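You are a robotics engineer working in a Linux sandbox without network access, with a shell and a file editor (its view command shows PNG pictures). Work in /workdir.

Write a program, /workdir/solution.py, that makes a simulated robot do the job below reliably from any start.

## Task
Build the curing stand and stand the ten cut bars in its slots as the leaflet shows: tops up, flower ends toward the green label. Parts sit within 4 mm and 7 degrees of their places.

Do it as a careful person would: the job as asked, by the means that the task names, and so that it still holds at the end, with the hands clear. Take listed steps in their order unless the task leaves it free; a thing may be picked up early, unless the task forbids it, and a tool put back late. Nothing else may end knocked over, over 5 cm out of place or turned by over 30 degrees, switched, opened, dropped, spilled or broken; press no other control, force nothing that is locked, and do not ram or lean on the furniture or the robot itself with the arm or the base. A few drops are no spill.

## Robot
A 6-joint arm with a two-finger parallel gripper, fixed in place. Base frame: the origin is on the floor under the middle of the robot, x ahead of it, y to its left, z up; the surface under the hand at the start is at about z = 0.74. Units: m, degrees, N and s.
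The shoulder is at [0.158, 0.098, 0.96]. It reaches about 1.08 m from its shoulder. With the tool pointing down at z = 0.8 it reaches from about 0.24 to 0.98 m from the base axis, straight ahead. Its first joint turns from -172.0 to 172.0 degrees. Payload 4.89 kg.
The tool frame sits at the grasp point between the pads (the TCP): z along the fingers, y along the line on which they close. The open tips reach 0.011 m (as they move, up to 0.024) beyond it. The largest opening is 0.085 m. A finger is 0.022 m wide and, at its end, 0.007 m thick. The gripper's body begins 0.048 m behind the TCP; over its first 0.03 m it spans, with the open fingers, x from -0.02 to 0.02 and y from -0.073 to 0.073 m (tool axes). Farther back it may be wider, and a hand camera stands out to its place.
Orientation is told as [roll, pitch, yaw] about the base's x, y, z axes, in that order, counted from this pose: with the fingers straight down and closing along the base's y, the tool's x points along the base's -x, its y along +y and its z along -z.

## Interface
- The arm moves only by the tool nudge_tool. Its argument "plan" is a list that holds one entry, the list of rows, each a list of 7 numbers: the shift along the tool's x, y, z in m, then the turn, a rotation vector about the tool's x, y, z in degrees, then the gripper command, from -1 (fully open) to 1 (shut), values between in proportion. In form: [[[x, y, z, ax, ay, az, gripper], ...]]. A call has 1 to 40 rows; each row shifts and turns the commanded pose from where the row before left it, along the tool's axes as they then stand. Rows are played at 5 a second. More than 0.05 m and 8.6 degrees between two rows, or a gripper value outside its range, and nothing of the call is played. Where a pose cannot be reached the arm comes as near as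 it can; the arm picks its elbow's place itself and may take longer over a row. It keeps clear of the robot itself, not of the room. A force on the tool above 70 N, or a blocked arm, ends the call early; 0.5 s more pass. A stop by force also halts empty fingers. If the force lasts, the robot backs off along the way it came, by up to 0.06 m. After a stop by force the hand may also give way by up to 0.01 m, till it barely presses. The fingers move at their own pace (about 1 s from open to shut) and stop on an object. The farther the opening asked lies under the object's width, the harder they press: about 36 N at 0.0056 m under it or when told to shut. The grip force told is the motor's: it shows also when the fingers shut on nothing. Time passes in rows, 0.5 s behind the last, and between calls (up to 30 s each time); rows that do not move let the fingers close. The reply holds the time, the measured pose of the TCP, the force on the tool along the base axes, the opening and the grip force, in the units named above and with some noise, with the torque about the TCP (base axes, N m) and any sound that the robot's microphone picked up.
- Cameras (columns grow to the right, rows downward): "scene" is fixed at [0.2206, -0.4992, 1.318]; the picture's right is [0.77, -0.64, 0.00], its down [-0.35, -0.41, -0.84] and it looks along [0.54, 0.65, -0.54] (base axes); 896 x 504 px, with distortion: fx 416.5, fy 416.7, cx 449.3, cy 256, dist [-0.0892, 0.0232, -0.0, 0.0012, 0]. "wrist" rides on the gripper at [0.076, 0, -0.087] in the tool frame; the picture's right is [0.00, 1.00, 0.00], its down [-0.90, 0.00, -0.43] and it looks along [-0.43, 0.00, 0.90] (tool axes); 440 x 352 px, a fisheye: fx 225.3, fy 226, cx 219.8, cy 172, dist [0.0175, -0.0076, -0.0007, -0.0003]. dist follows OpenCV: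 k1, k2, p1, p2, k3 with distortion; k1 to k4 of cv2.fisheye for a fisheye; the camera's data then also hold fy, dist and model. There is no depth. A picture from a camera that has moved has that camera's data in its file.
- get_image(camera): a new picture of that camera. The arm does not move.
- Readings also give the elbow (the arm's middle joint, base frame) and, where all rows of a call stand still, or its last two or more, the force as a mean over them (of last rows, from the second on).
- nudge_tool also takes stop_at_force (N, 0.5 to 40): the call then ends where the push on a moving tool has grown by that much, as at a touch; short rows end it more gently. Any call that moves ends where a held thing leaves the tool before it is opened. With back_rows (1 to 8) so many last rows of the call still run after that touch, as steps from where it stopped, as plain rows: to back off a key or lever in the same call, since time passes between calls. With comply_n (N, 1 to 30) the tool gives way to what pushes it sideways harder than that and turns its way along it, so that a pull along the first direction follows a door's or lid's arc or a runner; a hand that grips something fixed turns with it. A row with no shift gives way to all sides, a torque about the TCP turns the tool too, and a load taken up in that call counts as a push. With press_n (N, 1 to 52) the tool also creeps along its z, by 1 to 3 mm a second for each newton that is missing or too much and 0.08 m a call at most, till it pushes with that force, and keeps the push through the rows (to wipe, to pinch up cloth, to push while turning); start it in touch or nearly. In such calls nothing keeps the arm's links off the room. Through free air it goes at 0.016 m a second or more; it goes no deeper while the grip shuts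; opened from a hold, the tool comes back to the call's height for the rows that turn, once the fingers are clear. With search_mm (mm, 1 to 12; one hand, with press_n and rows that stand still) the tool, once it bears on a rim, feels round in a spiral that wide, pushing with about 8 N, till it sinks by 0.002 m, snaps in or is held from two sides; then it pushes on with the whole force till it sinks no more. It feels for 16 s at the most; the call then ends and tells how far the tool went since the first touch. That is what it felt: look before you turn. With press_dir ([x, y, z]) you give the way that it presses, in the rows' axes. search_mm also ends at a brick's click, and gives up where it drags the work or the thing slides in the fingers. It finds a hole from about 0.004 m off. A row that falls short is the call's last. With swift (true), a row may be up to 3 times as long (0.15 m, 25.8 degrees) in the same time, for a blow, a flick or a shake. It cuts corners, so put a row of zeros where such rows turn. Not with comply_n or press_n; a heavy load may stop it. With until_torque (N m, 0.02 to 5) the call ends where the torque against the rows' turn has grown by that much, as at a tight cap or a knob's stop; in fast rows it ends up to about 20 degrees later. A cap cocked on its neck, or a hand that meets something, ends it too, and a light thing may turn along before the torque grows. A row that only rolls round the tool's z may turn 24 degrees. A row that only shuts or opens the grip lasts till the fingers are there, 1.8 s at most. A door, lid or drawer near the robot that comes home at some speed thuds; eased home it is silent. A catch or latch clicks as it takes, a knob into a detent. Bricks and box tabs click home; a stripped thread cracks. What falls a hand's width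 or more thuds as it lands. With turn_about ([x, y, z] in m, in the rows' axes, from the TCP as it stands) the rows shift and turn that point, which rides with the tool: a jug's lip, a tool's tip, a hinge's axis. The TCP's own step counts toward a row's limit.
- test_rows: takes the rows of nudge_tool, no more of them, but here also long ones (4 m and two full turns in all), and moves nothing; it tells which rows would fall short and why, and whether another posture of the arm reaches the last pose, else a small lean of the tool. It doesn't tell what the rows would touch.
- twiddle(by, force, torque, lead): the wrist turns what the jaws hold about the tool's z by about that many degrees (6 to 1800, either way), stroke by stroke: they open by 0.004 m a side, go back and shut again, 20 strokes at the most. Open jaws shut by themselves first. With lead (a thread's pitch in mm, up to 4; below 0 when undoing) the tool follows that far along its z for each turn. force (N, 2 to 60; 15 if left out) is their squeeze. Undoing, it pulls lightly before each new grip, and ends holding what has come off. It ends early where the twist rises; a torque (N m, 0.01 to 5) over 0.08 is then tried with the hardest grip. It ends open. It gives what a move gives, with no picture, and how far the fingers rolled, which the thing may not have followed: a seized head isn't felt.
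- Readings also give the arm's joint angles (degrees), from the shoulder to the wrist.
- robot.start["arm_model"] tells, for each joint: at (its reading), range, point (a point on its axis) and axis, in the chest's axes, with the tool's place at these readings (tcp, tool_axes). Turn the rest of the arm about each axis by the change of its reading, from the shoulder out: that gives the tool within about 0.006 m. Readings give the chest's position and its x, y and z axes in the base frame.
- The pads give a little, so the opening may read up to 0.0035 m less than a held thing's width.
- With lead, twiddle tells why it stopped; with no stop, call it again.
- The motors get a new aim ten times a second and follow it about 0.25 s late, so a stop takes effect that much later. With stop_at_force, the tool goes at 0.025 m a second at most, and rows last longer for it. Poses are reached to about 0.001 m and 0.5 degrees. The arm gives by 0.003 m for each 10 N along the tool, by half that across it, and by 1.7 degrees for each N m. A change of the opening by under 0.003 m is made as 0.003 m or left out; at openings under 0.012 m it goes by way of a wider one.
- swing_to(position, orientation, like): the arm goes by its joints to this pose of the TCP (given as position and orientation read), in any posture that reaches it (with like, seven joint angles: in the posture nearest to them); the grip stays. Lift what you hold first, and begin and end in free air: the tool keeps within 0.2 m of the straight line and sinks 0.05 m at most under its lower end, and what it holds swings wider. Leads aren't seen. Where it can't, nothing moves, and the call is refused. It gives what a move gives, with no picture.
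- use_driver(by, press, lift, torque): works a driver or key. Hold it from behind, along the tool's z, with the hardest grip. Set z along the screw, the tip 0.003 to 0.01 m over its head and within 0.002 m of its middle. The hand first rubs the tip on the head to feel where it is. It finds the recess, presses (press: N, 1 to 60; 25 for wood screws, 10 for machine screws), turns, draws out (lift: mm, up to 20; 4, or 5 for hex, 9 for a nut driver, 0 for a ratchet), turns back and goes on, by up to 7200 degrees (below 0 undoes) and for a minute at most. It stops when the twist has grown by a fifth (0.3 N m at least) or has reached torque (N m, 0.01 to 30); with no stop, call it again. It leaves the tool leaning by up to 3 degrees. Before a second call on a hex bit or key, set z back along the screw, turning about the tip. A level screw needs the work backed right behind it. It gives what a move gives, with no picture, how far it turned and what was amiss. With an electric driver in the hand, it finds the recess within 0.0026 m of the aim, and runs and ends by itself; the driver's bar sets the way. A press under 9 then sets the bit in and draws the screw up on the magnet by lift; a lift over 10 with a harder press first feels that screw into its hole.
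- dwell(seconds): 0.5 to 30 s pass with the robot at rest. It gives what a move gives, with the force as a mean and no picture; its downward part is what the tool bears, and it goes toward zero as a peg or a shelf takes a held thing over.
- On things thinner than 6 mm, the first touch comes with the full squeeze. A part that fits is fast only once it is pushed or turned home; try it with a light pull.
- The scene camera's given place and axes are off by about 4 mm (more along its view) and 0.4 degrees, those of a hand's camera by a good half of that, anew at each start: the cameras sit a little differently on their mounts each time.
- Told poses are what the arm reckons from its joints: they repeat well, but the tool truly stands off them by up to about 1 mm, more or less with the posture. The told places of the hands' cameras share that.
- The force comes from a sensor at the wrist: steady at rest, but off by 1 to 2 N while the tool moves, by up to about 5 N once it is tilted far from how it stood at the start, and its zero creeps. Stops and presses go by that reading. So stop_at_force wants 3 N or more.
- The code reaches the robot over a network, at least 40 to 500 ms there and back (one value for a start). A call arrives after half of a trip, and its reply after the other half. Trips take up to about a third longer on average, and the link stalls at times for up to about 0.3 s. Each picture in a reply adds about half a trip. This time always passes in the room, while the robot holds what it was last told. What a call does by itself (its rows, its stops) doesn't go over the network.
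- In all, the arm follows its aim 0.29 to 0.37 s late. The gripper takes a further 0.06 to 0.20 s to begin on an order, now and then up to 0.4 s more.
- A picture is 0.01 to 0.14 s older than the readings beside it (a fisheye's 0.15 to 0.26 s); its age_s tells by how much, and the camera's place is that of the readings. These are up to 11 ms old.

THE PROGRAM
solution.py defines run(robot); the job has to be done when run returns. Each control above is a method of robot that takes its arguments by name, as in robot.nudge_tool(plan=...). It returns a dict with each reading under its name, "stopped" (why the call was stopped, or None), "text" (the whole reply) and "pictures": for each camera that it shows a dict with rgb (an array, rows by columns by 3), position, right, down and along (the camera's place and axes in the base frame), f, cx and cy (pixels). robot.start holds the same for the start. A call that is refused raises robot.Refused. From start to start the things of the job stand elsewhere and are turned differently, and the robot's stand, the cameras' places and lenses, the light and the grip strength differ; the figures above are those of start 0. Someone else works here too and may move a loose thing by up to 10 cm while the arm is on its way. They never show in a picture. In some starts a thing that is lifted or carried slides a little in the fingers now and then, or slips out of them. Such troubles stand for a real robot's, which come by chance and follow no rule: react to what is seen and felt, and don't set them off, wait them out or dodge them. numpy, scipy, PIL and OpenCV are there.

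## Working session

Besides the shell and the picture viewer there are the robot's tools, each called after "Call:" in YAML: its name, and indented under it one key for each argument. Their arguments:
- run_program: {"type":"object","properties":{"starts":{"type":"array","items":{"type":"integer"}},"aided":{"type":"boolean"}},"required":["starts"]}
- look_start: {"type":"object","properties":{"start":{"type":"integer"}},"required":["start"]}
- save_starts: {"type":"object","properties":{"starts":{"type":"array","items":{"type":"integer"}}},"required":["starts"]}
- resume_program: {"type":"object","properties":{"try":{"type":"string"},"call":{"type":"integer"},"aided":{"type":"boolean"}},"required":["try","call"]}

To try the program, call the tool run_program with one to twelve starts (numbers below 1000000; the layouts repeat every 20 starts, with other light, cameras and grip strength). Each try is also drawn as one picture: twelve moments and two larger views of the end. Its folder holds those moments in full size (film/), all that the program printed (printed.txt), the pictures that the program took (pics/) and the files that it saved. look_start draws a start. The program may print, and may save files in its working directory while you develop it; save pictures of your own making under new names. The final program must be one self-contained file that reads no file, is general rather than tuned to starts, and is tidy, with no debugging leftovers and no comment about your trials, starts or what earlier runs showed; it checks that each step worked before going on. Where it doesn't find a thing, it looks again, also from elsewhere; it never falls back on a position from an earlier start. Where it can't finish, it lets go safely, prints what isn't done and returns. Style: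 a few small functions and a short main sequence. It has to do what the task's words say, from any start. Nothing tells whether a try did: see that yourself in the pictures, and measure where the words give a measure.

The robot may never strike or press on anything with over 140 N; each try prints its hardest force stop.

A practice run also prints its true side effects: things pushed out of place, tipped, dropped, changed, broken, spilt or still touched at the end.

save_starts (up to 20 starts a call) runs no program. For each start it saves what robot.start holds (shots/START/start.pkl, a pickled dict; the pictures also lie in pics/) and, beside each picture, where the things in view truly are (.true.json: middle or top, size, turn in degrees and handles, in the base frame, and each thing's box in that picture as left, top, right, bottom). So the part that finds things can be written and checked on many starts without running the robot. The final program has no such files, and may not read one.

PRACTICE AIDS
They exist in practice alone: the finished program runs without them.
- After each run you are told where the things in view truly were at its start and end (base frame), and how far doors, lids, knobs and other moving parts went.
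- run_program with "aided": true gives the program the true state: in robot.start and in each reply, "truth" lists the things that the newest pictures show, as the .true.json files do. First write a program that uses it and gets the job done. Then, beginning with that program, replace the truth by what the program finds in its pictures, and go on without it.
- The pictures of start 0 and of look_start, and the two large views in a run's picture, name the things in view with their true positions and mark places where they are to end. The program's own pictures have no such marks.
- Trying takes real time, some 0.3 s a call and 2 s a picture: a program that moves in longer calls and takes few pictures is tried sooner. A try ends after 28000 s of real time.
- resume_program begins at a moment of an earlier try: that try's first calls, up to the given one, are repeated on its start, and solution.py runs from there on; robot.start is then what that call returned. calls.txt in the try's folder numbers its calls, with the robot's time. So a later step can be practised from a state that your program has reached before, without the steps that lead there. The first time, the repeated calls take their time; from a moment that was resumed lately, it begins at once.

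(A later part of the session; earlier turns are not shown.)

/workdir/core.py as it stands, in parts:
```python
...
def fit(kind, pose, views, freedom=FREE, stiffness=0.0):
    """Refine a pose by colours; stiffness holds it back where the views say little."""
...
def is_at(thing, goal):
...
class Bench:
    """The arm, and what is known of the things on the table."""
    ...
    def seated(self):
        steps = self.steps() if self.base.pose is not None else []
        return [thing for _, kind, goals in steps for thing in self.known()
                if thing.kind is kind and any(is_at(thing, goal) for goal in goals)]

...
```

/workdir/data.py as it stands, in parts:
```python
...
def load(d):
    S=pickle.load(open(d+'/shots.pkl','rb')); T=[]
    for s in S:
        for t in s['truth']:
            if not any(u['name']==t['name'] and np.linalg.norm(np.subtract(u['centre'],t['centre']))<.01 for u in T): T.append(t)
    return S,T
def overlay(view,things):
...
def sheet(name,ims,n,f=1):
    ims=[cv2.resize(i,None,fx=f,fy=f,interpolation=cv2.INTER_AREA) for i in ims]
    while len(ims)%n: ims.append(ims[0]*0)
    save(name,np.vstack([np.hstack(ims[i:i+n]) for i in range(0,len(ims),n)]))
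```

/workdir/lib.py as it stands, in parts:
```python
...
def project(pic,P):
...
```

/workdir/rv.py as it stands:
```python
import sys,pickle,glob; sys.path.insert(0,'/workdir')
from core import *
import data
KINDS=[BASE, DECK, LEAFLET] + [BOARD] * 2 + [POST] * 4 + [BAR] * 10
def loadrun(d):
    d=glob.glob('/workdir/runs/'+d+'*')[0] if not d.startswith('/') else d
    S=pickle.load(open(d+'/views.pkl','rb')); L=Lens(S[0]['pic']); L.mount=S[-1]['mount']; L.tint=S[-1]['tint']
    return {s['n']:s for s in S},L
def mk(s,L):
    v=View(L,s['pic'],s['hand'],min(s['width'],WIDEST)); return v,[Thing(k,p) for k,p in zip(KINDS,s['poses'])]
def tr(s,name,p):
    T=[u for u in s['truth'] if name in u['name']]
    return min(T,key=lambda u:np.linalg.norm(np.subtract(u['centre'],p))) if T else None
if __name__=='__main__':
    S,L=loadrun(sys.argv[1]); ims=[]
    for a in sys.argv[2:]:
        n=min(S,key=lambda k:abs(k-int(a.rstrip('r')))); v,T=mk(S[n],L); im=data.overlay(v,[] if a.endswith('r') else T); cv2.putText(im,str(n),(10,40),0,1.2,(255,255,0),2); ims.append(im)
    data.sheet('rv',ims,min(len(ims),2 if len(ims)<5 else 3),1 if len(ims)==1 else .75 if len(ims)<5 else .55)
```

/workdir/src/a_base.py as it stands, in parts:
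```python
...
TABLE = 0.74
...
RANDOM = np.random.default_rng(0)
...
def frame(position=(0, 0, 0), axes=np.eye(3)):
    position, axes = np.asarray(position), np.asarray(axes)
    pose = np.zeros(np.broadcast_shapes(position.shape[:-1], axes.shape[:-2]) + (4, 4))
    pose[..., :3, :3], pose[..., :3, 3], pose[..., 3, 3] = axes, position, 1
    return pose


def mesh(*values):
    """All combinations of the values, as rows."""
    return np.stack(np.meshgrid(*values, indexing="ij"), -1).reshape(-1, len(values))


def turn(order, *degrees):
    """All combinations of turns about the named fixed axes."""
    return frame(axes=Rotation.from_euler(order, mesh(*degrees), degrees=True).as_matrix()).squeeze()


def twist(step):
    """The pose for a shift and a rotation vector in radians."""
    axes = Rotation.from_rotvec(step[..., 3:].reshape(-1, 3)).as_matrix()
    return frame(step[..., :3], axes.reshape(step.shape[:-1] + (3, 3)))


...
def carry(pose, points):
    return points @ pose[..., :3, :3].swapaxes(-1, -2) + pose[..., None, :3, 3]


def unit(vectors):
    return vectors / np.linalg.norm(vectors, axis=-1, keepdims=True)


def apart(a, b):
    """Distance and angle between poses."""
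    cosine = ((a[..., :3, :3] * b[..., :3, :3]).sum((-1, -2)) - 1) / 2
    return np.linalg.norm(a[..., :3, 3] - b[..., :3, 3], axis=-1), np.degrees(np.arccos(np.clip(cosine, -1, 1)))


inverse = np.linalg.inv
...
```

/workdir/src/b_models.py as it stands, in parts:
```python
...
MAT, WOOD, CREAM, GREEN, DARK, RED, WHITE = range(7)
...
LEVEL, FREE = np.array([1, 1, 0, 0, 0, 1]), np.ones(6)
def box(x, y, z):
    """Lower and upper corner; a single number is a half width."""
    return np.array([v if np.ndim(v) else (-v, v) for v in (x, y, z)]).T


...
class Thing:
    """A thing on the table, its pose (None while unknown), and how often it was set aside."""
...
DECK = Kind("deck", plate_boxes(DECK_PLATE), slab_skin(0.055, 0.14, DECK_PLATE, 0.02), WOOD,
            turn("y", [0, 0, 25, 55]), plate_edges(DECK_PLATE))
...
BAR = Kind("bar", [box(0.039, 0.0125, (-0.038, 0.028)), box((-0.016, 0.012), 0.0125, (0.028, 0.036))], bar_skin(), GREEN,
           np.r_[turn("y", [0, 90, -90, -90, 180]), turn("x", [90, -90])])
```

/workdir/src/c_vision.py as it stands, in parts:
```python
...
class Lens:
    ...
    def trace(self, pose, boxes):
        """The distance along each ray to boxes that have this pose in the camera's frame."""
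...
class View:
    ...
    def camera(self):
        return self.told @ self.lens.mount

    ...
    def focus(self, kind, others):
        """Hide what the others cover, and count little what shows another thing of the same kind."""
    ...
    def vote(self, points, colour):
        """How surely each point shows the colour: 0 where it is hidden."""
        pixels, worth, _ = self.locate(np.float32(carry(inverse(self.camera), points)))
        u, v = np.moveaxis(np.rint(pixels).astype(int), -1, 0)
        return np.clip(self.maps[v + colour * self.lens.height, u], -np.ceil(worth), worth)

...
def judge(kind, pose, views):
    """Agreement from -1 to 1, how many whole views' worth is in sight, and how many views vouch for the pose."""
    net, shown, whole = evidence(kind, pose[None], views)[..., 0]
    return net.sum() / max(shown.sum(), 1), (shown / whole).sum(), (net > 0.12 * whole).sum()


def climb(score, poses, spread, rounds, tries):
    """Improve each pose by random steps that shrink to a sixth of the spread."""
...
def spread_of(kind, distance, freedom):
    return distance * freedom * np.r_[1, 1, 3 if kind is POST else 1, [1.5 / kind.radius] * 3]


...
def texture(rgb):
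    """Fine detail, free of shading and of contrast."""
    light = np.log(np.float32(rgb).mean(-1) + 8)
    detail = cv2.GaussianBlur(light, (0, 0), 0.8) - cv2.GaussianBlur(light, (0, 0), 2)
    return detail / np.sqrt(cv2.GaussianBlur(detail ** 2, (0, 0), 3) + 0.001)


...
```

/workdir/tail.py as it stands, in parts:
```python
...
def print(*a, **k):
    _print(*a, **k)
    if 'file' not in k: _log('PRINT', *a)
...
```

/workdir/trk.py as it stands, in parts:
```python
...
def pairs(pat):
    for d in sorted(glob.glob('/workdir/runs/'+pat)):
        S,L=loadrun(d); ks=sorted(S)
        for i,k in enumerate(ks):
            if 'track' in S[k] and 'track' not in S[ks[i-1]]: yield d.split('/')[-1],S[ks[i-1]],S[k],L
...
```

View /workdir/v/a.png

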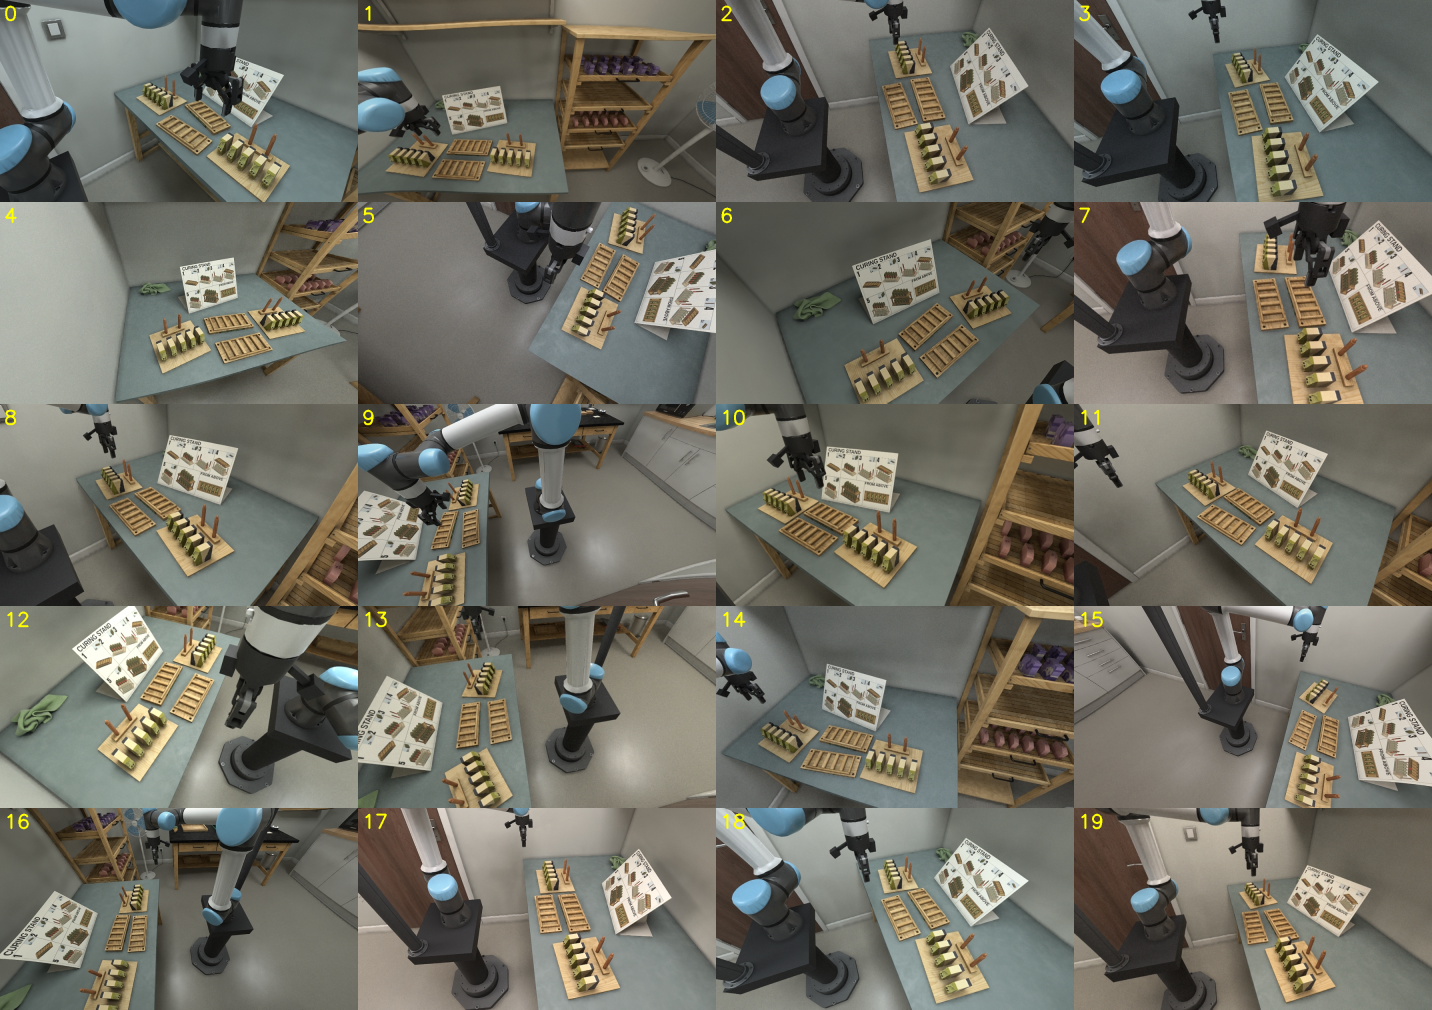

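```bash
cd /workdir && cat > /tmp/t.py <<'E'
import sys; sys.path.insert(0,'/workdir')
from rv import *
ims=[]
for d in ['013_start8','015_start0','015_start11','015_start2','015_start64','016_start1','016_start3','016_start5','016_start6']:
    S,L=loadrun(d); ns=sorted(S)[:10]
    V=[mk(S[n],L)[0] for n in ns]; T=mk(S[sorted(S)[18]],L)[1]
    for v in V: v.focus(BAR,[t for t in T[:5] if t.pose is not None])
    g=mesh(np.linspace(1.3,0.2,111),np.linspace(.9,-.9,181),TABLE).reshape(111,181,3)
    s=sum(v.vote(g,MAT) for v in V)
    im=np.uint8(np.clip(128+s*40,0,255)); im=cv2.resize(np.dstack([im]*3),None,fx=2.5,fy=2.5,interpolation=0)
    for y in (-.6,0,.6): cv2.line(im,(int((.9-y)*250),0),(int((.9-y)*250),300),(255,0,0),1)
    for x in (.4,.8,1.2): cv2.line(im,(0,int((1.3-x)*250)),(500,int((1.3-x)*250)),(255,0,0),1)
    cv2.putText(im,d[4:],(5,20),0,.6,(255,255,0),1); ims.append(im)
    print(d,[np.round(t.pose[:2,3],3).tolist()+[round(np.degrees(np.arctan2(t.pose[1,0],t.pose[0,0])))] for t in T[:5]])
data.sheet('a',ims,3,1)
E
./py /tmp/t.py
```

```text
013_start8 [[0.633, 0.026, 0], [0.479, 0.025, 0], [0.817, -0.014, 18], [0.596, -0.296, -10], [0.562, 0.345, -7]]
015_start0 [[0.814, -0.024, -11], [0.627, -0.041, 5], [0.955, -0.04, -8], [0.725, 0.281, 2], [0.719, -0.345, 0]]
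015_start11 [[0.831, -0.078, -3], [0.672, -0.081, 8], [1.027, -0.079, -6], [0.792, -0.389, 2], [0.787, 0.215, -2]]
015_start2 [[0.669, 0.066, -1], [0.519, 0.057, 4], [0.855, 0.078, -9], [0.622, -0.241, 0], [0.65, 0.373, 0]]
015_start64 [[0.789, 0.112, -4], [0.628, 0.109, 0], [0.96, 0.115, 12], [0.736, -0.198, -2], [0.729, 0.433, 13]]
016_start1 [[0.684, -0.044, -1], [0.537, -0.038, -1], [0.853, -0.059, 18], [0.613, 0.271, -7], [0.626, -0.346, -7]]
016_start3 [[0.654, 0.023, -6], [0.486, 0.009, 1], [0.787, -0.004, -1], [0.572, 0.325, 5], [0.574, -0.296, -9]]
016_start5 [[0.634, 0.046, -4], [0.489, 0.052, 0], [0.788, 0.044, 1], [0.574, -0.25, 3], [0.563, 0.371, 12]]
016_start6 [[0.663, 0.123, 6], [0.506, 0.119, 1], [0.798, 0.125, -5], [0.586, -0.202, -15], [0.597, 0.425, -6]]
```

View /workdir/v/a.png

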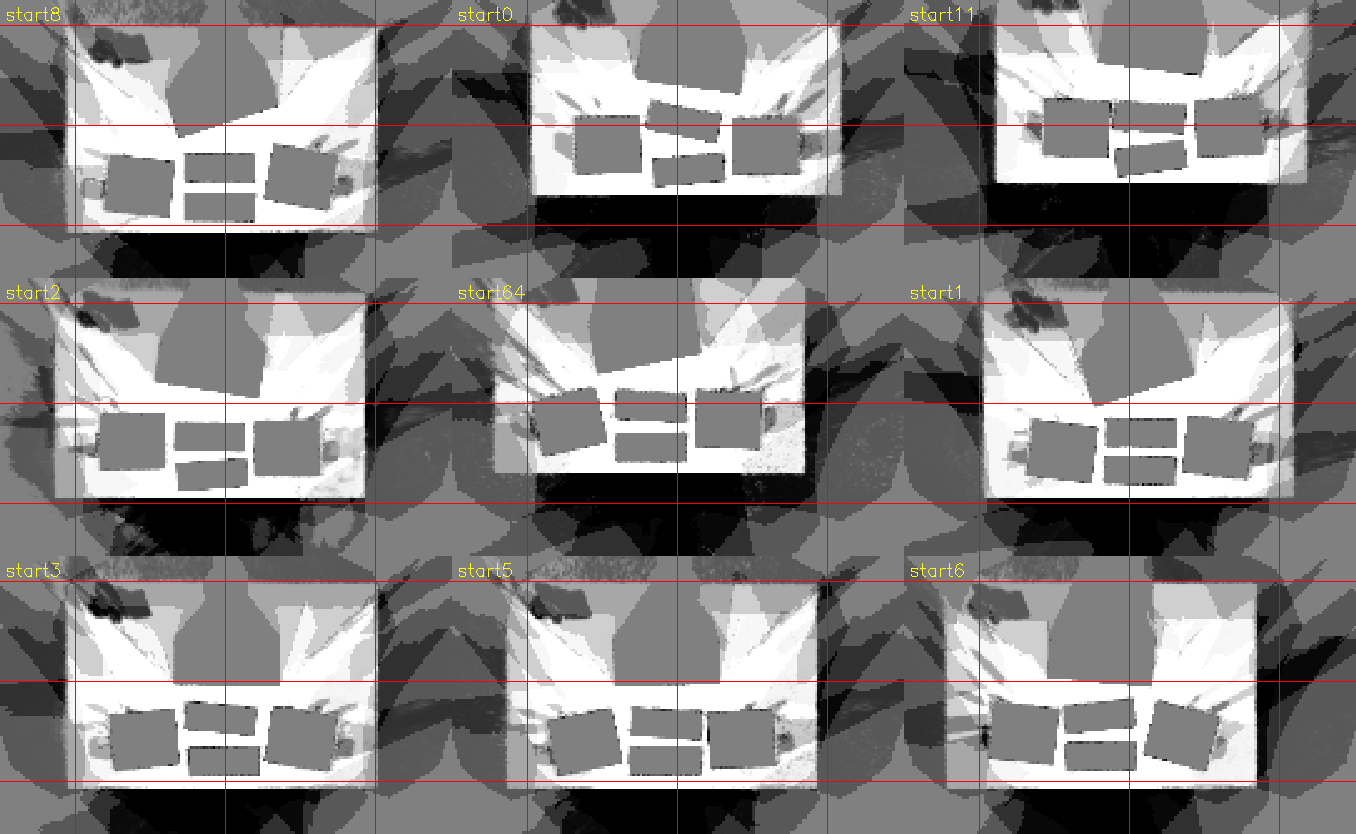

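```bash
cd /workdir && cat > /tmp/t.py <<'E'
import sys; sys.path.insert(0,'/workdir')
from lib import *; import data
ims=[]
# table frames: front x, centre y
for i,(x0,yc) in {1:(.42,-.04),5:(.37,.06),8:(.37,.015),6:(.37,.11)}.items():
    p=pickle.load(open(f'/workdir/shots/{i}/start.pkl','rb'))['pictures']['scene']
    im=p['rgb'].copy()
    def line(a,b,c):
        P=np.linspace(a,b,40)+(x0,yc,0); d=(P-p['position'])@np.array(p['along']); P=P[d/np.linalg.norm(P-p['position'],axis=1)>.55]
        if len(P)>1: cv2.polylines(im,[np.int32(project(p,P))],False,c,1)
    for a,b in (((0,.62),(0,-.62)),((0,.62),(.82,.62)),((0,-.62),(.82,-.62))): line((*a,.74),(*b,.74),(255,0,255))
    line((.35,-.7,0),(.35,-.7,1.6),(255,255,0)); line((.35,-.8,0),(.35,-.8,1.6),(0,255,255)); line((.25,-.7,0),(.25,-.7,1.6),(255,0,0))
    line((-1,.64,0),(.8,.64,0),(0,255,0))
    ims.append(im)
data.sheet('a',ims,2,.8)
import json
ys=[]
for i in range(80):
    T=[t for c in ('scene','wrist') for t in json.load(open(f'/workdir/shots/{i}/pics/000_{c}.true.json'))['things'] if 'base' in t['name']]
    if T: ys.append(T[0]['centre'][:2])
print(np.min(ys,0),np.max(ys,0))
E
./py /tmp/t.py
```

```text
[ 0.632 -0.104] [0.83  0.123]
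```

View /workdir/v/a.png

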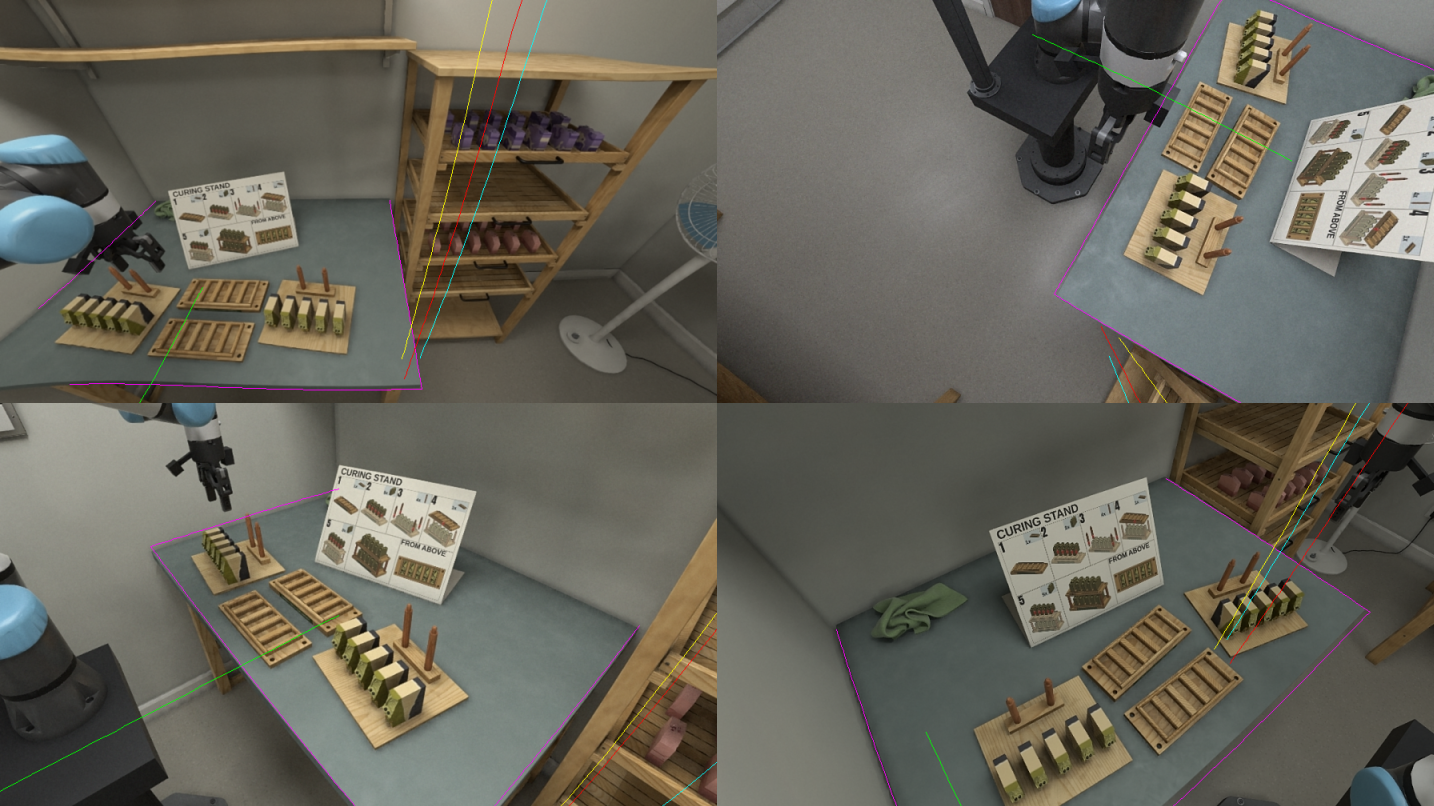

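```bash
cd /workdir && grep -c "touch False" runs/01[3-6]*/log.txt | tr '\n' ' '; echo; grep -A9 "choose.*0.085" runs/016_start*/log.txt | grep '\[' | grep -v 'survey\|aim ' | cut -d/ -f2- | cut -c10-190 | head -50
cat > /tmp/t.py <<'E'
import sys; sys.path.insert(0,'/workdir')
from rv import *
S,L=loadrun('016_start5'); ns=sorted(S)[-4:]
V=[mk(S[n],L)[0] for n in ns]; T=mk(S[ns[-1]],L)[1]
t=min(T[9:],key=lambda t:np.linalg.norm(t.pose[:3,3]-(.637,.091,.908)))
for v in V: v.focus(BAR,[u for u in T if u is not t])
print(tr(S[ns[-1]],'soap',t.pose[:3,3])['centre'],t.pose[:3,3])
print('seated',judge(BAR,t.pose,V))
for a in (-11,11):
    p=t.pose@frame((-.0034,0,.007))@turn('y',a); print(a,judge(BAR,p,V)); q=fit(BAR,p,V,FREE,.001); print('  ',judge(BAR,q,V),np.round((inverse(t.pose)@q)[:3,3]*1e3,1),apart(q,t.pose)[1])
q=fit(BAR,t.pose,V,FREE,.001); print('  ',judge(BAR,q,V),np.round((inverse(t.pose)@q)[:3,3]*1e3,1),apart(q,t.pose)[1])
data.sheet('a',[data.overlay(v,[t]) for v in V],2,.75)
E
./py /tmp/t.py
```

```text
runs/013_start8/log.txt:0 runs/014_start0/log.txt:0 runs/014_start11/log.txt:0 runs/014_start2/log.txt:0 runs/014_start64/log.txt:0 runs/015_start0/log.txt:0 runs/015_start11/log.txt:0 runs/015_start2/log.txt:1 runs/015_start64/log.txt:0 runs/016_start1/log.txt:0 runs/016_start3/log.txt:0 runs/016_start5/log.txt:0 runs/016_start6/log.txt:0 
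5/log.txt:[130 297] choose 2s ('post(647 -206 817) e(-0.3 -1.2 2.2) tilt 0', 0.032, '+0/4', '+0/29', [0.667, -0.085, 0.808], 'base')
5/log.txt-[133 306]   judge post(646 -206 817) e(-0.8 -0.9 2.4) tilt 0 1 [0.9  0.99 1.  ]
5/log.txt-[135 312] picked w 15.8 f 27
5/log.txt-[139 316] SLIDE 13 0
5/log.txt-[141 319]   track 0.5s [ -0.5   0.  -11.5] [-0.  -0.9 -0. ] was (0.4 -1.0 15.0) tilt 1 now (0.1 -0.6 3.6) tilt 1
5/log.txt-[141 319]   align 0.93 1 base(635 46 756) e(0.7 -0.7 -0.0) tilt 0/0.0 dyaw -0.1
5/log.txt-[143 325]   touch True dz 1.5 [-0.2, 0.0, 1.0] [-0.07, -0.08, 0.03]
5/log.txt-[143 325] placed post(668 -84 808) e(-0.5 -0.4 -0.0) tilt 1 F [-0.2, 0.0, 1.0]
5/log.txt-[145 328] choose 2s ('post(650 -286 817) e(-0.9 -0.7 2.1) tilt 0', 0.032, '-0/-6', '+0/-38', [0.686, 0.171, 0.808], 'base')
6/log.txt:[108 266] choose 0s ('bar(581 -15 768) e(-0.1 -0.1 0.8) tilt 66', 0.085, '+19/-19', '-45/59', [0.664, 0.122, 0.796], 'base')
6/log.txt-[110 274]   judge bar(581 -15 768) e(-0.3 -0.4 0.8) tilt 66 1 [0.74 1.   1.  ]
6/log.txt-[112 280] picked w 78.0 f 28
6/log.txt-[114 283] STOP stopped in row 7: the held thing left the tool; the commanded pose is now the measured one [0.5, -0.4, -0.7]
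6/log.txt-[117 290] PRINT Looking again: the hand is empty
6/log.txt-[125 307]   align 0.83 4 deck(505 120 753) e(0.3 0.1 0.0) tilt 0/0.0 dyaw -0.1
6/log.txt-[125 307]   align 0.91 4 base(664 122 756) e(0.9 0.4 0.0) tilt 0/0.0 dyaw -0.0
6/log.txt-[125 307] FOUND bar(581 -19 768) e(0.6 0.0 0.5) tilt 66
6/log.txt:[125 307] choose 0s ('bar(581 -19 768) e(0.6 0.0 0.5) tilt 66', 0.085, '+18/-19', '-45/59', [0.664, 0.122, 0.796], 'base')
6/log.txt-[127 315]   judge bar(581 -19 768) e(0.6 0.2 0.8) tilt 66 1 [0.74 1.   1.  ]
6/log.txt-[129 321] picked w 78.0 f 28
6/log.txt-[132 328]   track 0.8s [-0.  0. -0.] [0. 0. 0.] was (-0.1 -0.5 -0.1) tilt 3/0.2 dyaw -0.8 now (-0.1 -0.5 -0.1) tilt 3/0.2 dyaw -0.8
6/log.txt-[132 328]   align 0.50 1 base(664 121 756) e(1.4 -1.1 0.0) tilt 0/0.0 dyaw 0.1
6/log.txt-[134 334]   touch True dz 0.8 [3.3, -0.5, 0.1] [-0.02, 0.36, 0.35]
6/log.txt-[134 334] placed bar(664 122 796) e(-0.1 -0.6 -1.0) tilt 2/0.0 dyaw -1.0 F [3.3, -0.5, 0.1]
6/log.txt-[136 338] choose 0s ('bar(541 -241 789) e(-0.5 1.3 0.5) tilt 90', 0.04, '+55/-31', '-35/-8', [0.669, 0.078, 0.796], 'base')
6/log.txt-[139 346]   judge bar(541 -241 788) e(0.1 0.6 0.4) tilt 90 1 [0.86 1.   1.  ]
[0.635, 0.092, 0.915] [0.63739489 0.09078295 0.908     ]
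seated (np.float32(0.66272616), np.float32(1.8737879), np.int64(4))
-11 (np.float32(0.4894781), np.float32(2.024819), np.int64(3))
   (np.float32(0.7207066), np.float32(2.0491288), np.int64(4)) [-1.6 -1.6  8.2] 8.933186403529003
11 (np.float32(0.6813523), np.float32(2.0469434), np.int64(4))
   (np.float32(0.7269626), np.float32(2.0440753), np.int64(4)) [-1.7 -1.5  8.1] 10.49736403258519
   (np.float32(0.72762406), np.float32(2.0384936), np.int64(4)) [-1.5 -1.3  7.9] 9.631429557860187
```

View /workdir/v/a.png

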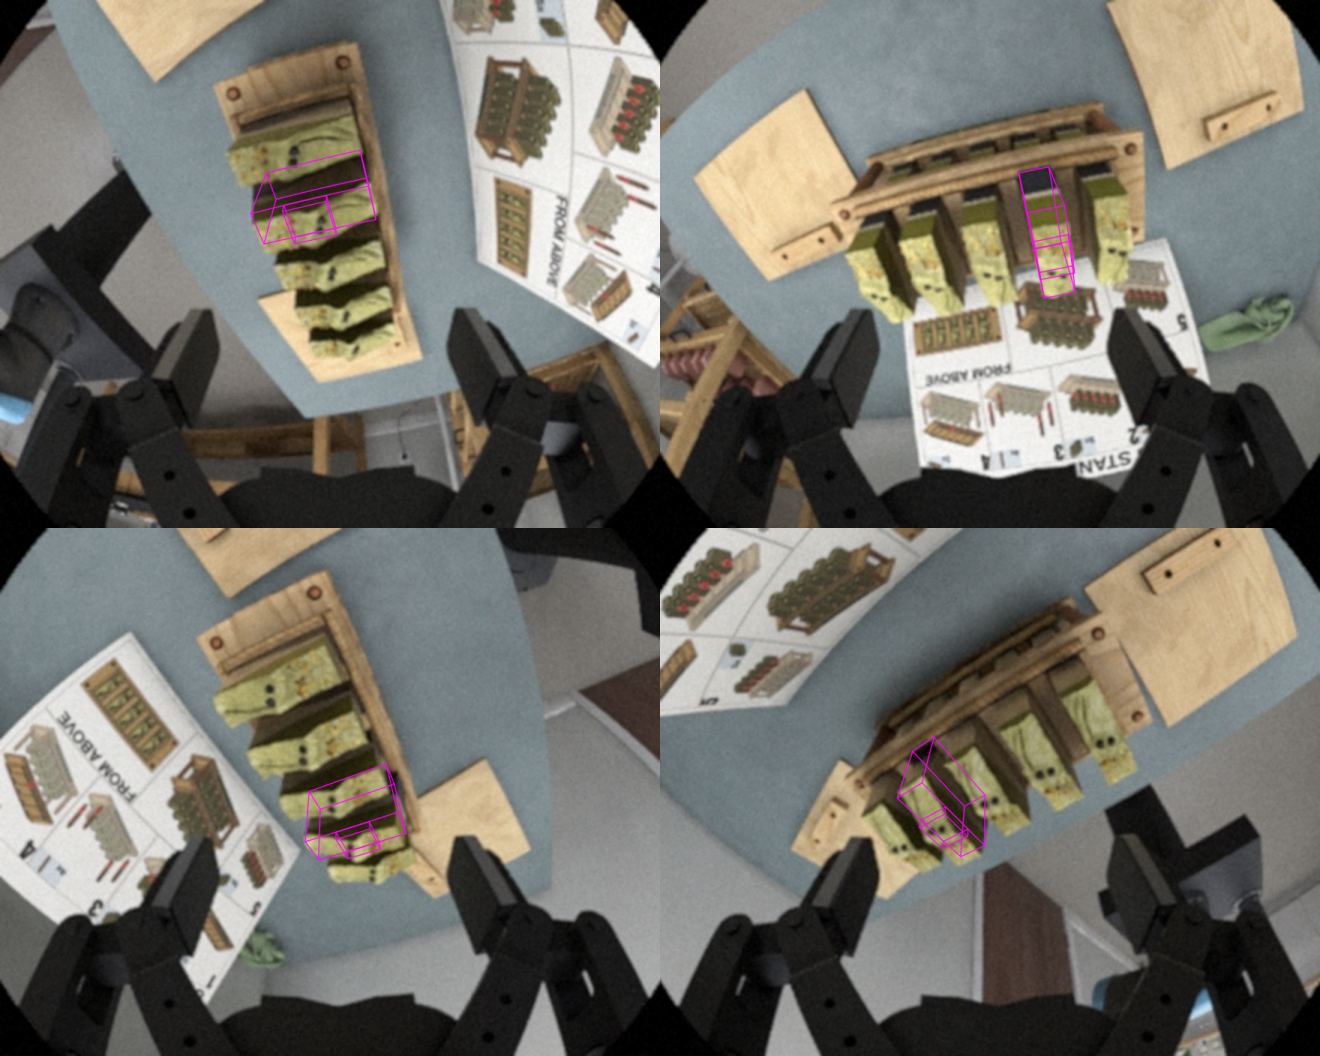

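```bash
cd /workdir && cat > seat.py <<'E'
import sys,re; sys.path.insert(0,'/workdir')
from rv import *
from multiprocessing import Pool
def one(d):
    S,L=loadrun(d); out=[]; n_all=0
    for l in open(d+'/log.txt'):
        m=re.match(r'\[(\d+) \d+\] survey \[\s*(\S+)\s+(\S+?)\s*\]',l)
        if not m or int(m[1])<50: continue
        ns=[n for n in sorted(S) if n<=int(m[1])][-4:]; V=[mk(S[n],L)[0] for n in ns]; T=mk(S[ns[-1]],L)[1]
        b=Bench.__new__(Bench); b.things=T; b.base,b.deck=T[:2]
        se=b.seated(); truth={'truth':sum((S[n]['truth'] for n in ns),[])}
        for t in se:
            if t.kind is DECK or (b.deck in se and t.pose[2,3]<.84): continue
            b.focus(V,t); j=judge(t.kind,t.pose,V)
            if j[1]<.8 or np.linalg.norm(t.pose[:2,3]-(float(m[2]),float(m[3])))>.19: continue
            q=fit(t.kind,t.pose,V,FREE,.001); g=judge(t.kind,q,V)[0]-j[0]; n_all+=1
            u=tr(truth,'soap' if t.kind is BAR else 'post',t.pose[:3,3])
            if not is_at(Thing(t.kind,q),t.pose): out.append('   %s %s g%.3f a%.2f s%.1f d%s r%s true %s'%(m[1],t.kind.name,g,j[0],j[1],np.round((inverse(t.pose)@q)[:3,3]*1e3),np.round(Rotation.from_matrix((inverse(t.pose)@q)[:3,:3]).as_rotvec(degrees=True)),u and np.round((u['centre']-t.pose[:3,3])*1e3)))
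    return d[14:]+' n=%d\n'%n_all+'\n'.join(out[:8])
if __name__=='__main__':
    for r in Pool(4).map(one,sorted(sum((glob.glob('/workdir/runs/'+a+'*') for a in sys.argv[1:]),[]))): print(r.strip())
E
nproc; time ./py seat.py 013 015 016
```

```text
2
013_start8 n=20
015_start0 n=19
015_start11 n=19
015_start2 n=21
   323 post g0.764 a0.05 s1.8 d[ -1.   0. -16.] r[-1. -0. -2.] true [-1.  3.  0.]
015_start64 n=26
016_start1 n=0
016_start3 n=51
016_start5 n=21
   326 bar g0.065 a0.66 s1.9 d[-1. -1.  8.] r[-1. 10. -1.] true [-2.  1.  7.]
016_start6 n=23
real	0m35.393s
user	1m0.428s
sys	0m1.824s
```

```bash
cd /workdir && cat trk.py | head -30; cat > /tmp/t.py <<'E'
import sys; sys.path.insert(0,'/workdir')
from rv import *
S,L=loadrun('016_start5')
a,b=mk(S[299],L)[0],mk(S[301],L)[0]; _,pose,f=S[301]['track']
p=b.camera@pose; true=frame(tr(S[301],'soap',p[:3,3]-(.03,0,0))['centre'],p[:3,:3])
data.sheet('a',[data.overlay(a,[Thing(BAR,a.camera@pose)]),data.overlay(b,[Thing(BAR,true)])],2,.75)
E
./py /tmp/t.py; grep -h track runs/01[3-6]*/log.txt | grep -v '\[ *-\?0\. *-\?0\. *-\?0\.\] \[' | cut -d' ' -f6- | sed 's/  */ /g; s/ dyaw [-0-9.]*//g' | head -30
```

```text
from rv import *
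K={k.name:k for k in KINDS}
def pairs(pat):
    for d in sorted(glob.glob('/workdir/runs/'+pat)):
        S,L=loadrun(d); ks=sorted(S)
        for i,k in enumerate(ks):
            if 'track' in S[k] and 'track' not in S[ks[i-1]]: yield d.split('/')[-1],S[ks[i-1]],S[k],L
def track2(kind, pose, before, after, freedom, s1=1., s2=2.5, eps=.02, prior=.005, ch=None, shrink=.002):
    lens = before.lens
    depth = lens.trace(pose, kind.boxes - box(shrink,shrink,0))
    points = carry(inverse(pose), RANDOM.permutation((lens.rays * depth[:, None])[depth < before.hand])[:1200])
    def detail(rgb):
        light=np.log(np.float32(rgb).mean(-1)+8) if ch is None else np.log(np.float32(rgb[...,ch])+8)
        d=cv2.GaussianBlur(light,(0,0),s1)-cv2.GaussianBlur(light,(0,0),s2)
        return d/np.sqrt(cv2.GaussianBlur(d*d,(0,0),3)+eps**2)
    first, second = detail(before.rgb),detail(after.rgb)
    def pattern(image, poses):
        return unit(cv2.remap(image, np.float32(lens.project(carry(poses, points))), None, cv2.INTER_LINEAR))
    ref=pattern(first, pose[None])[0]
    def score(poses):
        distance, angle = apart(poses, pose)
        return pattern(second, poses)@ref - prior * np.hypot(distance / 0.001, angle)
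    poses = pose @ twist(RANDOM.normal(size=(1500, 6)) * RANDOM.random((1500, 1)) * spread_of(kind, 0.005, freedom))
    r=climb(score, poses[[score(poses).argmax()]], spread_of(kind, 0.0008, freedom), 30, 40)
    return r[0],score(pose[None])[0],score(r)[0]
def fmt(d): return '%.1f,%.1f,%.1f'%(d[0,3]*1e3,d[2,3]*1e3,Rotation.from_matrix(d[:3,:3]).as_rotvec(degrees=True)[1])
if __name__=='__main__':
  for name,a,b,L in pairs(sys.argv[1]):
    kn,pose,f=b['track']; va,vb=mk(a,L)[0],mk(b,L)[0]; print(name[-7:],b['n'],kn,end=' ')
    for kw in (dict(),dict(eps=.06),dict(s1=.7,s2=1.8),dict(ch=2),dict(prior=.001)):
0.3s [ 1.6 0. -1.3] [-0. -3.6 0. ] was (-0.3 -0.3 1.5) tilt 0/0.2 now (1.3 -0.6 0.1) tilt 0/3.4
0.3s [ 0.8 -0. -1.2] [-0. -1.7 0. ] was (-0.2 -0.2 2.2) tilt 1/0.1 now (0.6 -0.3 1.0) tilt 1/1.7
0.3s [ 1. 0. -2.3] [-0. -2.6 -0. ] was (0.8 0.2 2.5) tilt 1/0.1 now (1.8 0.0 0.3) tilt 1/2.5
0.3s [ 2.2 0. -1.7] [ 0. -4.5 0. ] was (0.4 -0.4 1.7) tilt 0/0.1 now (1.5 1.5 -0.0) tilt 0/4.6
0.3s [ 1.9 -0. -2.3] [ 0. -3.5 -0. ] was (-0.2 -0.4 1.0) tilt 1/0.1 now (1.8 -0.5 -1.2) tilt 1/3.4
0.3s [ 0.9 -0. -1.4] [ 0. -1.8 -0. ] was (0.7 -1.1 1.0) tilt 1/0.1 now (1.6 -1.2 -0.4) tilt 1/1.9
0.3s [ 1.1 0. -1.3] [ 0. -2. -0.] was (1.8 -0.4 1.2) tilt 1/0.2 now (2.9 -0.4 -0.1) tilt 1/2.2
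0.3s [ 0.8 0. -1.4] [ 0. -1.3 0. ] was (0.8 -0.8 1.6) tilt 1/0.2 now (1.6 -0.8 0.2) tilt 1/1.5
0.3s [ 1.2 0. -1.8] [ 0. -2.3 -0. ] was (1.1 -1.3 1.6) tilt 1/0.2 now (2.2 -1.4 -0.2) tilt 1/2.5
0.3s [ 8.5 -0. 1.6] [ 0. -16.4 0. ] was (-0.9 0.1 1.3) tilt 1/0.2 now (7.6 -0.1 2.9) tilt 1/16.4
0.3s [ 0.1 0. -0.9] [ 0. -0.7 0. ] was (-1.7 0.1 -0.4) tilt 90 now (-0.9 0.1 -0.3) tilt 90
0.3s [-3.8 0. -6.5] [-0. 0.5 -0. ] was (-1.9 -0.6 1.9) tilt 1/0.1 now (-5.7 -0.5 -4.6) tilt 1/0.6
0.3s [ 4.4 -0. -8.7] [ -0. -11.3 -0. ] was (-1.5 -0.3 2.8) tilt 1/0.1 now (2.9 -0.3 -5.9) tilt 1/11.4
0.3s [20. 0. -1.] [ 0. 34. 0.] was (-1.5 -0.2 3.4) tilt 2/0.2 now (18.5 -0.5 2.4) tilt 2
0.3s [1.3 0. 0.7] [ 0. 7.1 -0. ] was (-0.8 -0.1 0.4) tilt 78 now (-1.4 -0.2 1.6) tilt 78
0.4s [-3.4 -0. -8.5] [-0. -4.1 -0. ] was (-1.1 -0.3 1.7) tilt 0/0.1 now (-4.4 -0.3 -6.8) tilt 0/4.1
0.3s [-0.1 0. -1.1] [ 0. -0.6 -0. ] was (-2.0 -0.2 -0.7) tilt 90 now (-1.0 -0.2 -0.8) tilt 90
0.4s [ 1.8 -0. -3.5] [-0. -6.3 0. ] was (-0.5 -0.1 1.5) tilt 1/0.1 now (1.3 -0.2 -2.0) tilt 1/6.3
0.3s [-0.2 0. -1.1] [ 0. -0.4 -0. ] was (-2.1 0.1 -0.4) tilt 90 now (-1.0 0.2 -0.5) tilt 90
0.3s [-3. -0. -8.3] [-0. -2.2 0. ] was (-1.2 -0.7 2.1) tilt 1/0.2 now (-4.2 -0.7 -6.2) tilt 1/2.3
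0.3s [ 0.1 0. -0.6] [ 0. -0.5 -0. ] was (-1.7 -0.1 -0.8) tilt 90 now (-1.1 -0.1 -0.7) tilt 90
0.3s [ 3. 0. -4.5] [ 0. -9. -0.] was (-1.7 0.1 1.3) tilt 1/0.3 now (1.3 0.0 -3.3) tilt 1/9.3
0.3s [-0.1 0. -1. ] [-0. -0.2 -0. ] was (-0.5 -0.2 -1.1) tilt 90 now (0.5 -0.1 -1.2) tilt 90
0.3s [10. 0. 4.3] [ 0. -17.6 0. ] was (-1.6 0.2 1.5) tilt 0/0.3 now (8.4 0.0 5.9) tilt 0/17.8
0.3s [-0.1 -0. -1.3] [ 0. -0.3 0. ] was (-1.1 0.2 -1.3) tilt 90 now (0.2 0.2 -1.4) tilt 90
0.3s [ 1.5 -0. -1. ] [-0. -3.4 -0. ] was (0.6 -1.4 1.7) tilt 1/0.4 now (2.1 -1.6 0.7) tilt 1/3.8
0.2s [ 1.5 -0. -0.5] [-0. 0.9 -0. ] was (20.4 -2.7 4.0) tilt 10/0.1 now (21.9 -2.8 3.5) tilt 10/0.8
0.3s [-0.8 -0. 0.2] [-0. -0.5 -0. ] was (-1.5 -2.1 21.9) tilt 91 now (-1.7 -2.1 21.1) tilt 91
0.7s [-17.6 0. -3.3] [ 0. -4.5 -0. ] was (-19.8 0.9 2.6) tilt 3/0.4 now (-2.2 0.9 -0.8) tilt 3/4.7
0.9s [-2.7 0. -5.4] [-0. 0.8 0. ] was (0.7 0.3 0.7) tilt 0/0.4 now (-2.1 0.5 -4.6) tilt 0/1.1
```

View /workdir/v/a.png

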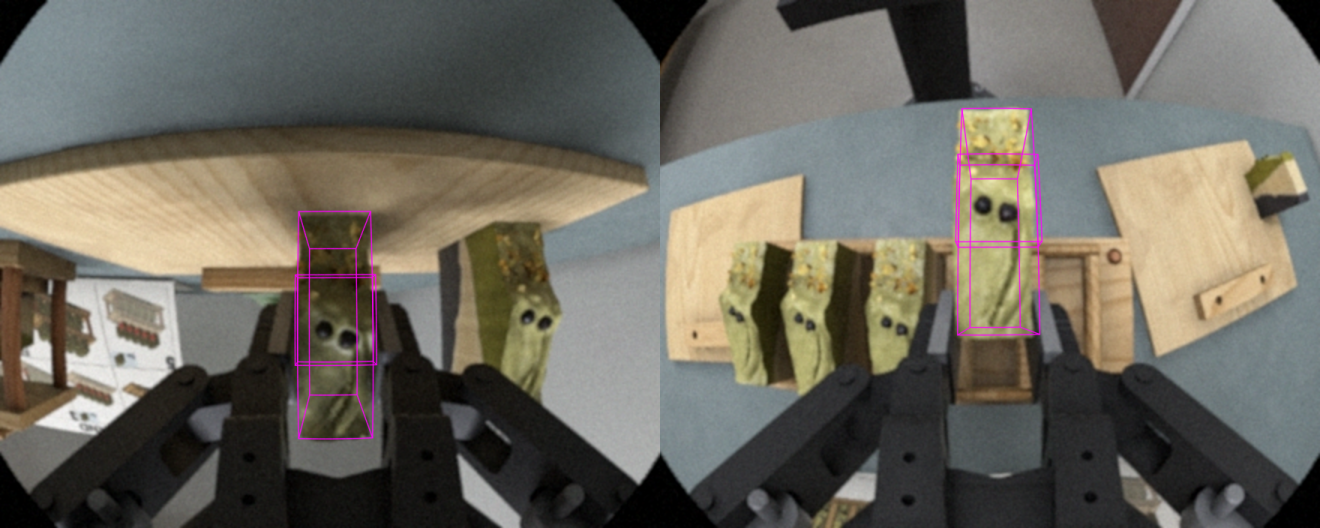

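```bash
cd /workdir && cat > /tmp/t.py <<'E'
import sys; sys.path.insert(0,'/workdir')
from trk import *
def track3(kind, pose, before, after, freedom, snap=0, sep=0, rng=.03, pa=.02):
    lens = before.lens
    depth = lens.trace(pose, kind.boxes - box(0.002, 0.002, 0))
    points = carry(inverse(pose), RANDOM.permutation((lens.rays * depth[:, None])[depth < before.hand])[:900])
    if snap: points[:,2]=np.where(points[:,2]>.0275,np.interp(points[:,0]*1e3,[-39, -26, -13, -6, 2, 16, 39],[65, 66, 68, 74, 72, 66, 63])/1e3-.038,points[:,2])
    def pixels(poses): return np.float32(lens.project(carry(poses, points)))
    pattern, image = unit(cv2.remap(texture(before.rgb), pixels(pose[None]), None, cv2.INTER_LINEAR))[0], texture(after.rgb)
    def score(poses):
        distance, angle = apart(poses, pose)
        return unit(cv2.remap(image, pixels(poses), None, cv2.INTER_LINEAR)) @ pattern - (0.02 * np.hypot(distance / 0.001, angle) ** 0.5+sep*angle)
    poses = pose @ twist(RANDOM.uniform(-1, 1, (9000, 6)) * RANDOM.random((9000, 1)) ** 0.3 * np.repeat([rng, 0.3], 3) * freedom)
    poses = climb(score, np.r_[[pose], poses[np.argsort(-score(poses))[:8]]], spread_of(kind, 0.001, freedom), 20, 20)
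    best = poses[score(poses).argmax()]
    return (best if np.linalg.norm((pixels(best) - pixels(pose)).mean(0)) > 2 else pose),score(best[None])[0]
for pat in ('014*','015*','016*'):
  for name,a,b,L in pairs(pat):
    kn,pose,f=b['track']
    if kn!='bar': continue
    vb=mk(b,L)[0]; p=vb.camera@pose; u=tr(b,'soap',p[:3,3]); e=np.linalg.norm(u['centre']-p[:3,3])
    if e<.0045: continue
    va=mk(a,L)[0]; print(name[2:],b['n'],'e%.0f t%s'%(e*1e3,u['tilt']),end=' | ')
    for kw in (dict(),dict(snap=1,rng=.045),dict(sep=.005,rng=.045),dict(snap=1,sep=.005,rng=.045)):
        r,s=track3(BAR,pose,va,vb,f,**kw); q=vb.camera@r; d=(q[:3,3]-u['centre'])*1e3
        print('%.1f,%.1f r%.0f s%.2f'%(d[0],d[2],apart(r,pose)[1],s),end=' | ')
    print()
E
time ./py /tmp/t.py
```

```text
5_start2 305 e14 t4 | 1.2,-14.4 r0 s0.86 | 1.2,-14.4 r0 s0.85 | 1.2,-14.4 r0 s0.85 | 1.2,-14.4 r0 s0.86 | 
5_start64 80 e21 t10 | -2.0,-1.9 r7 s0.31 | -2.0,-2.3 r9 s0.35 | -2.4,-2.2 r6 s0.25 | -2.2,-2.6 r8 s0.30 | 
6_start1 267 e20 t3 | -1.6,-0.9 r4 s0.53 | -8.0,5.6 r5 s0.61 | -1.8,-0.7 r4 s0.51 | -7.5,5.3 r5 s0.55 | 
6_start5 59 e14 t7 | 0.4,0.4 r7 s0.35 | -0.2,-0.5 r8 s0.36 | -2.1,-2.2 r5 s0.36 | -0.1,0.2 r7 s0.32 | 
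6_start5 247 e5 t1 | 0.9,0.9 r2 s0.47 | 0.9,1.1 r2 s0.46 | -0.3,-0.7 r1 s0.43 | 1.2,1.4 r2 s0.43 | 
6_start5 301 e38 t1 | 29.5,7.7 r12 s0.10 | -4.7,-1.7 r5 s0.28 | -4.4,-1.7 r5 s0.26 | -2.7,-2.8 r0 s0.28 | 
6_start6 385 e17 t2 | 0.9,0.2 r1 s0.39 | 1.0,0.9 r1 s0.42 | 0.8,0.3 r1 s0.39 | 0.3,-0.5 r1 s0.38 | 
real	0m21.767s
user	0m18.589s
sys	0m4.063s
```

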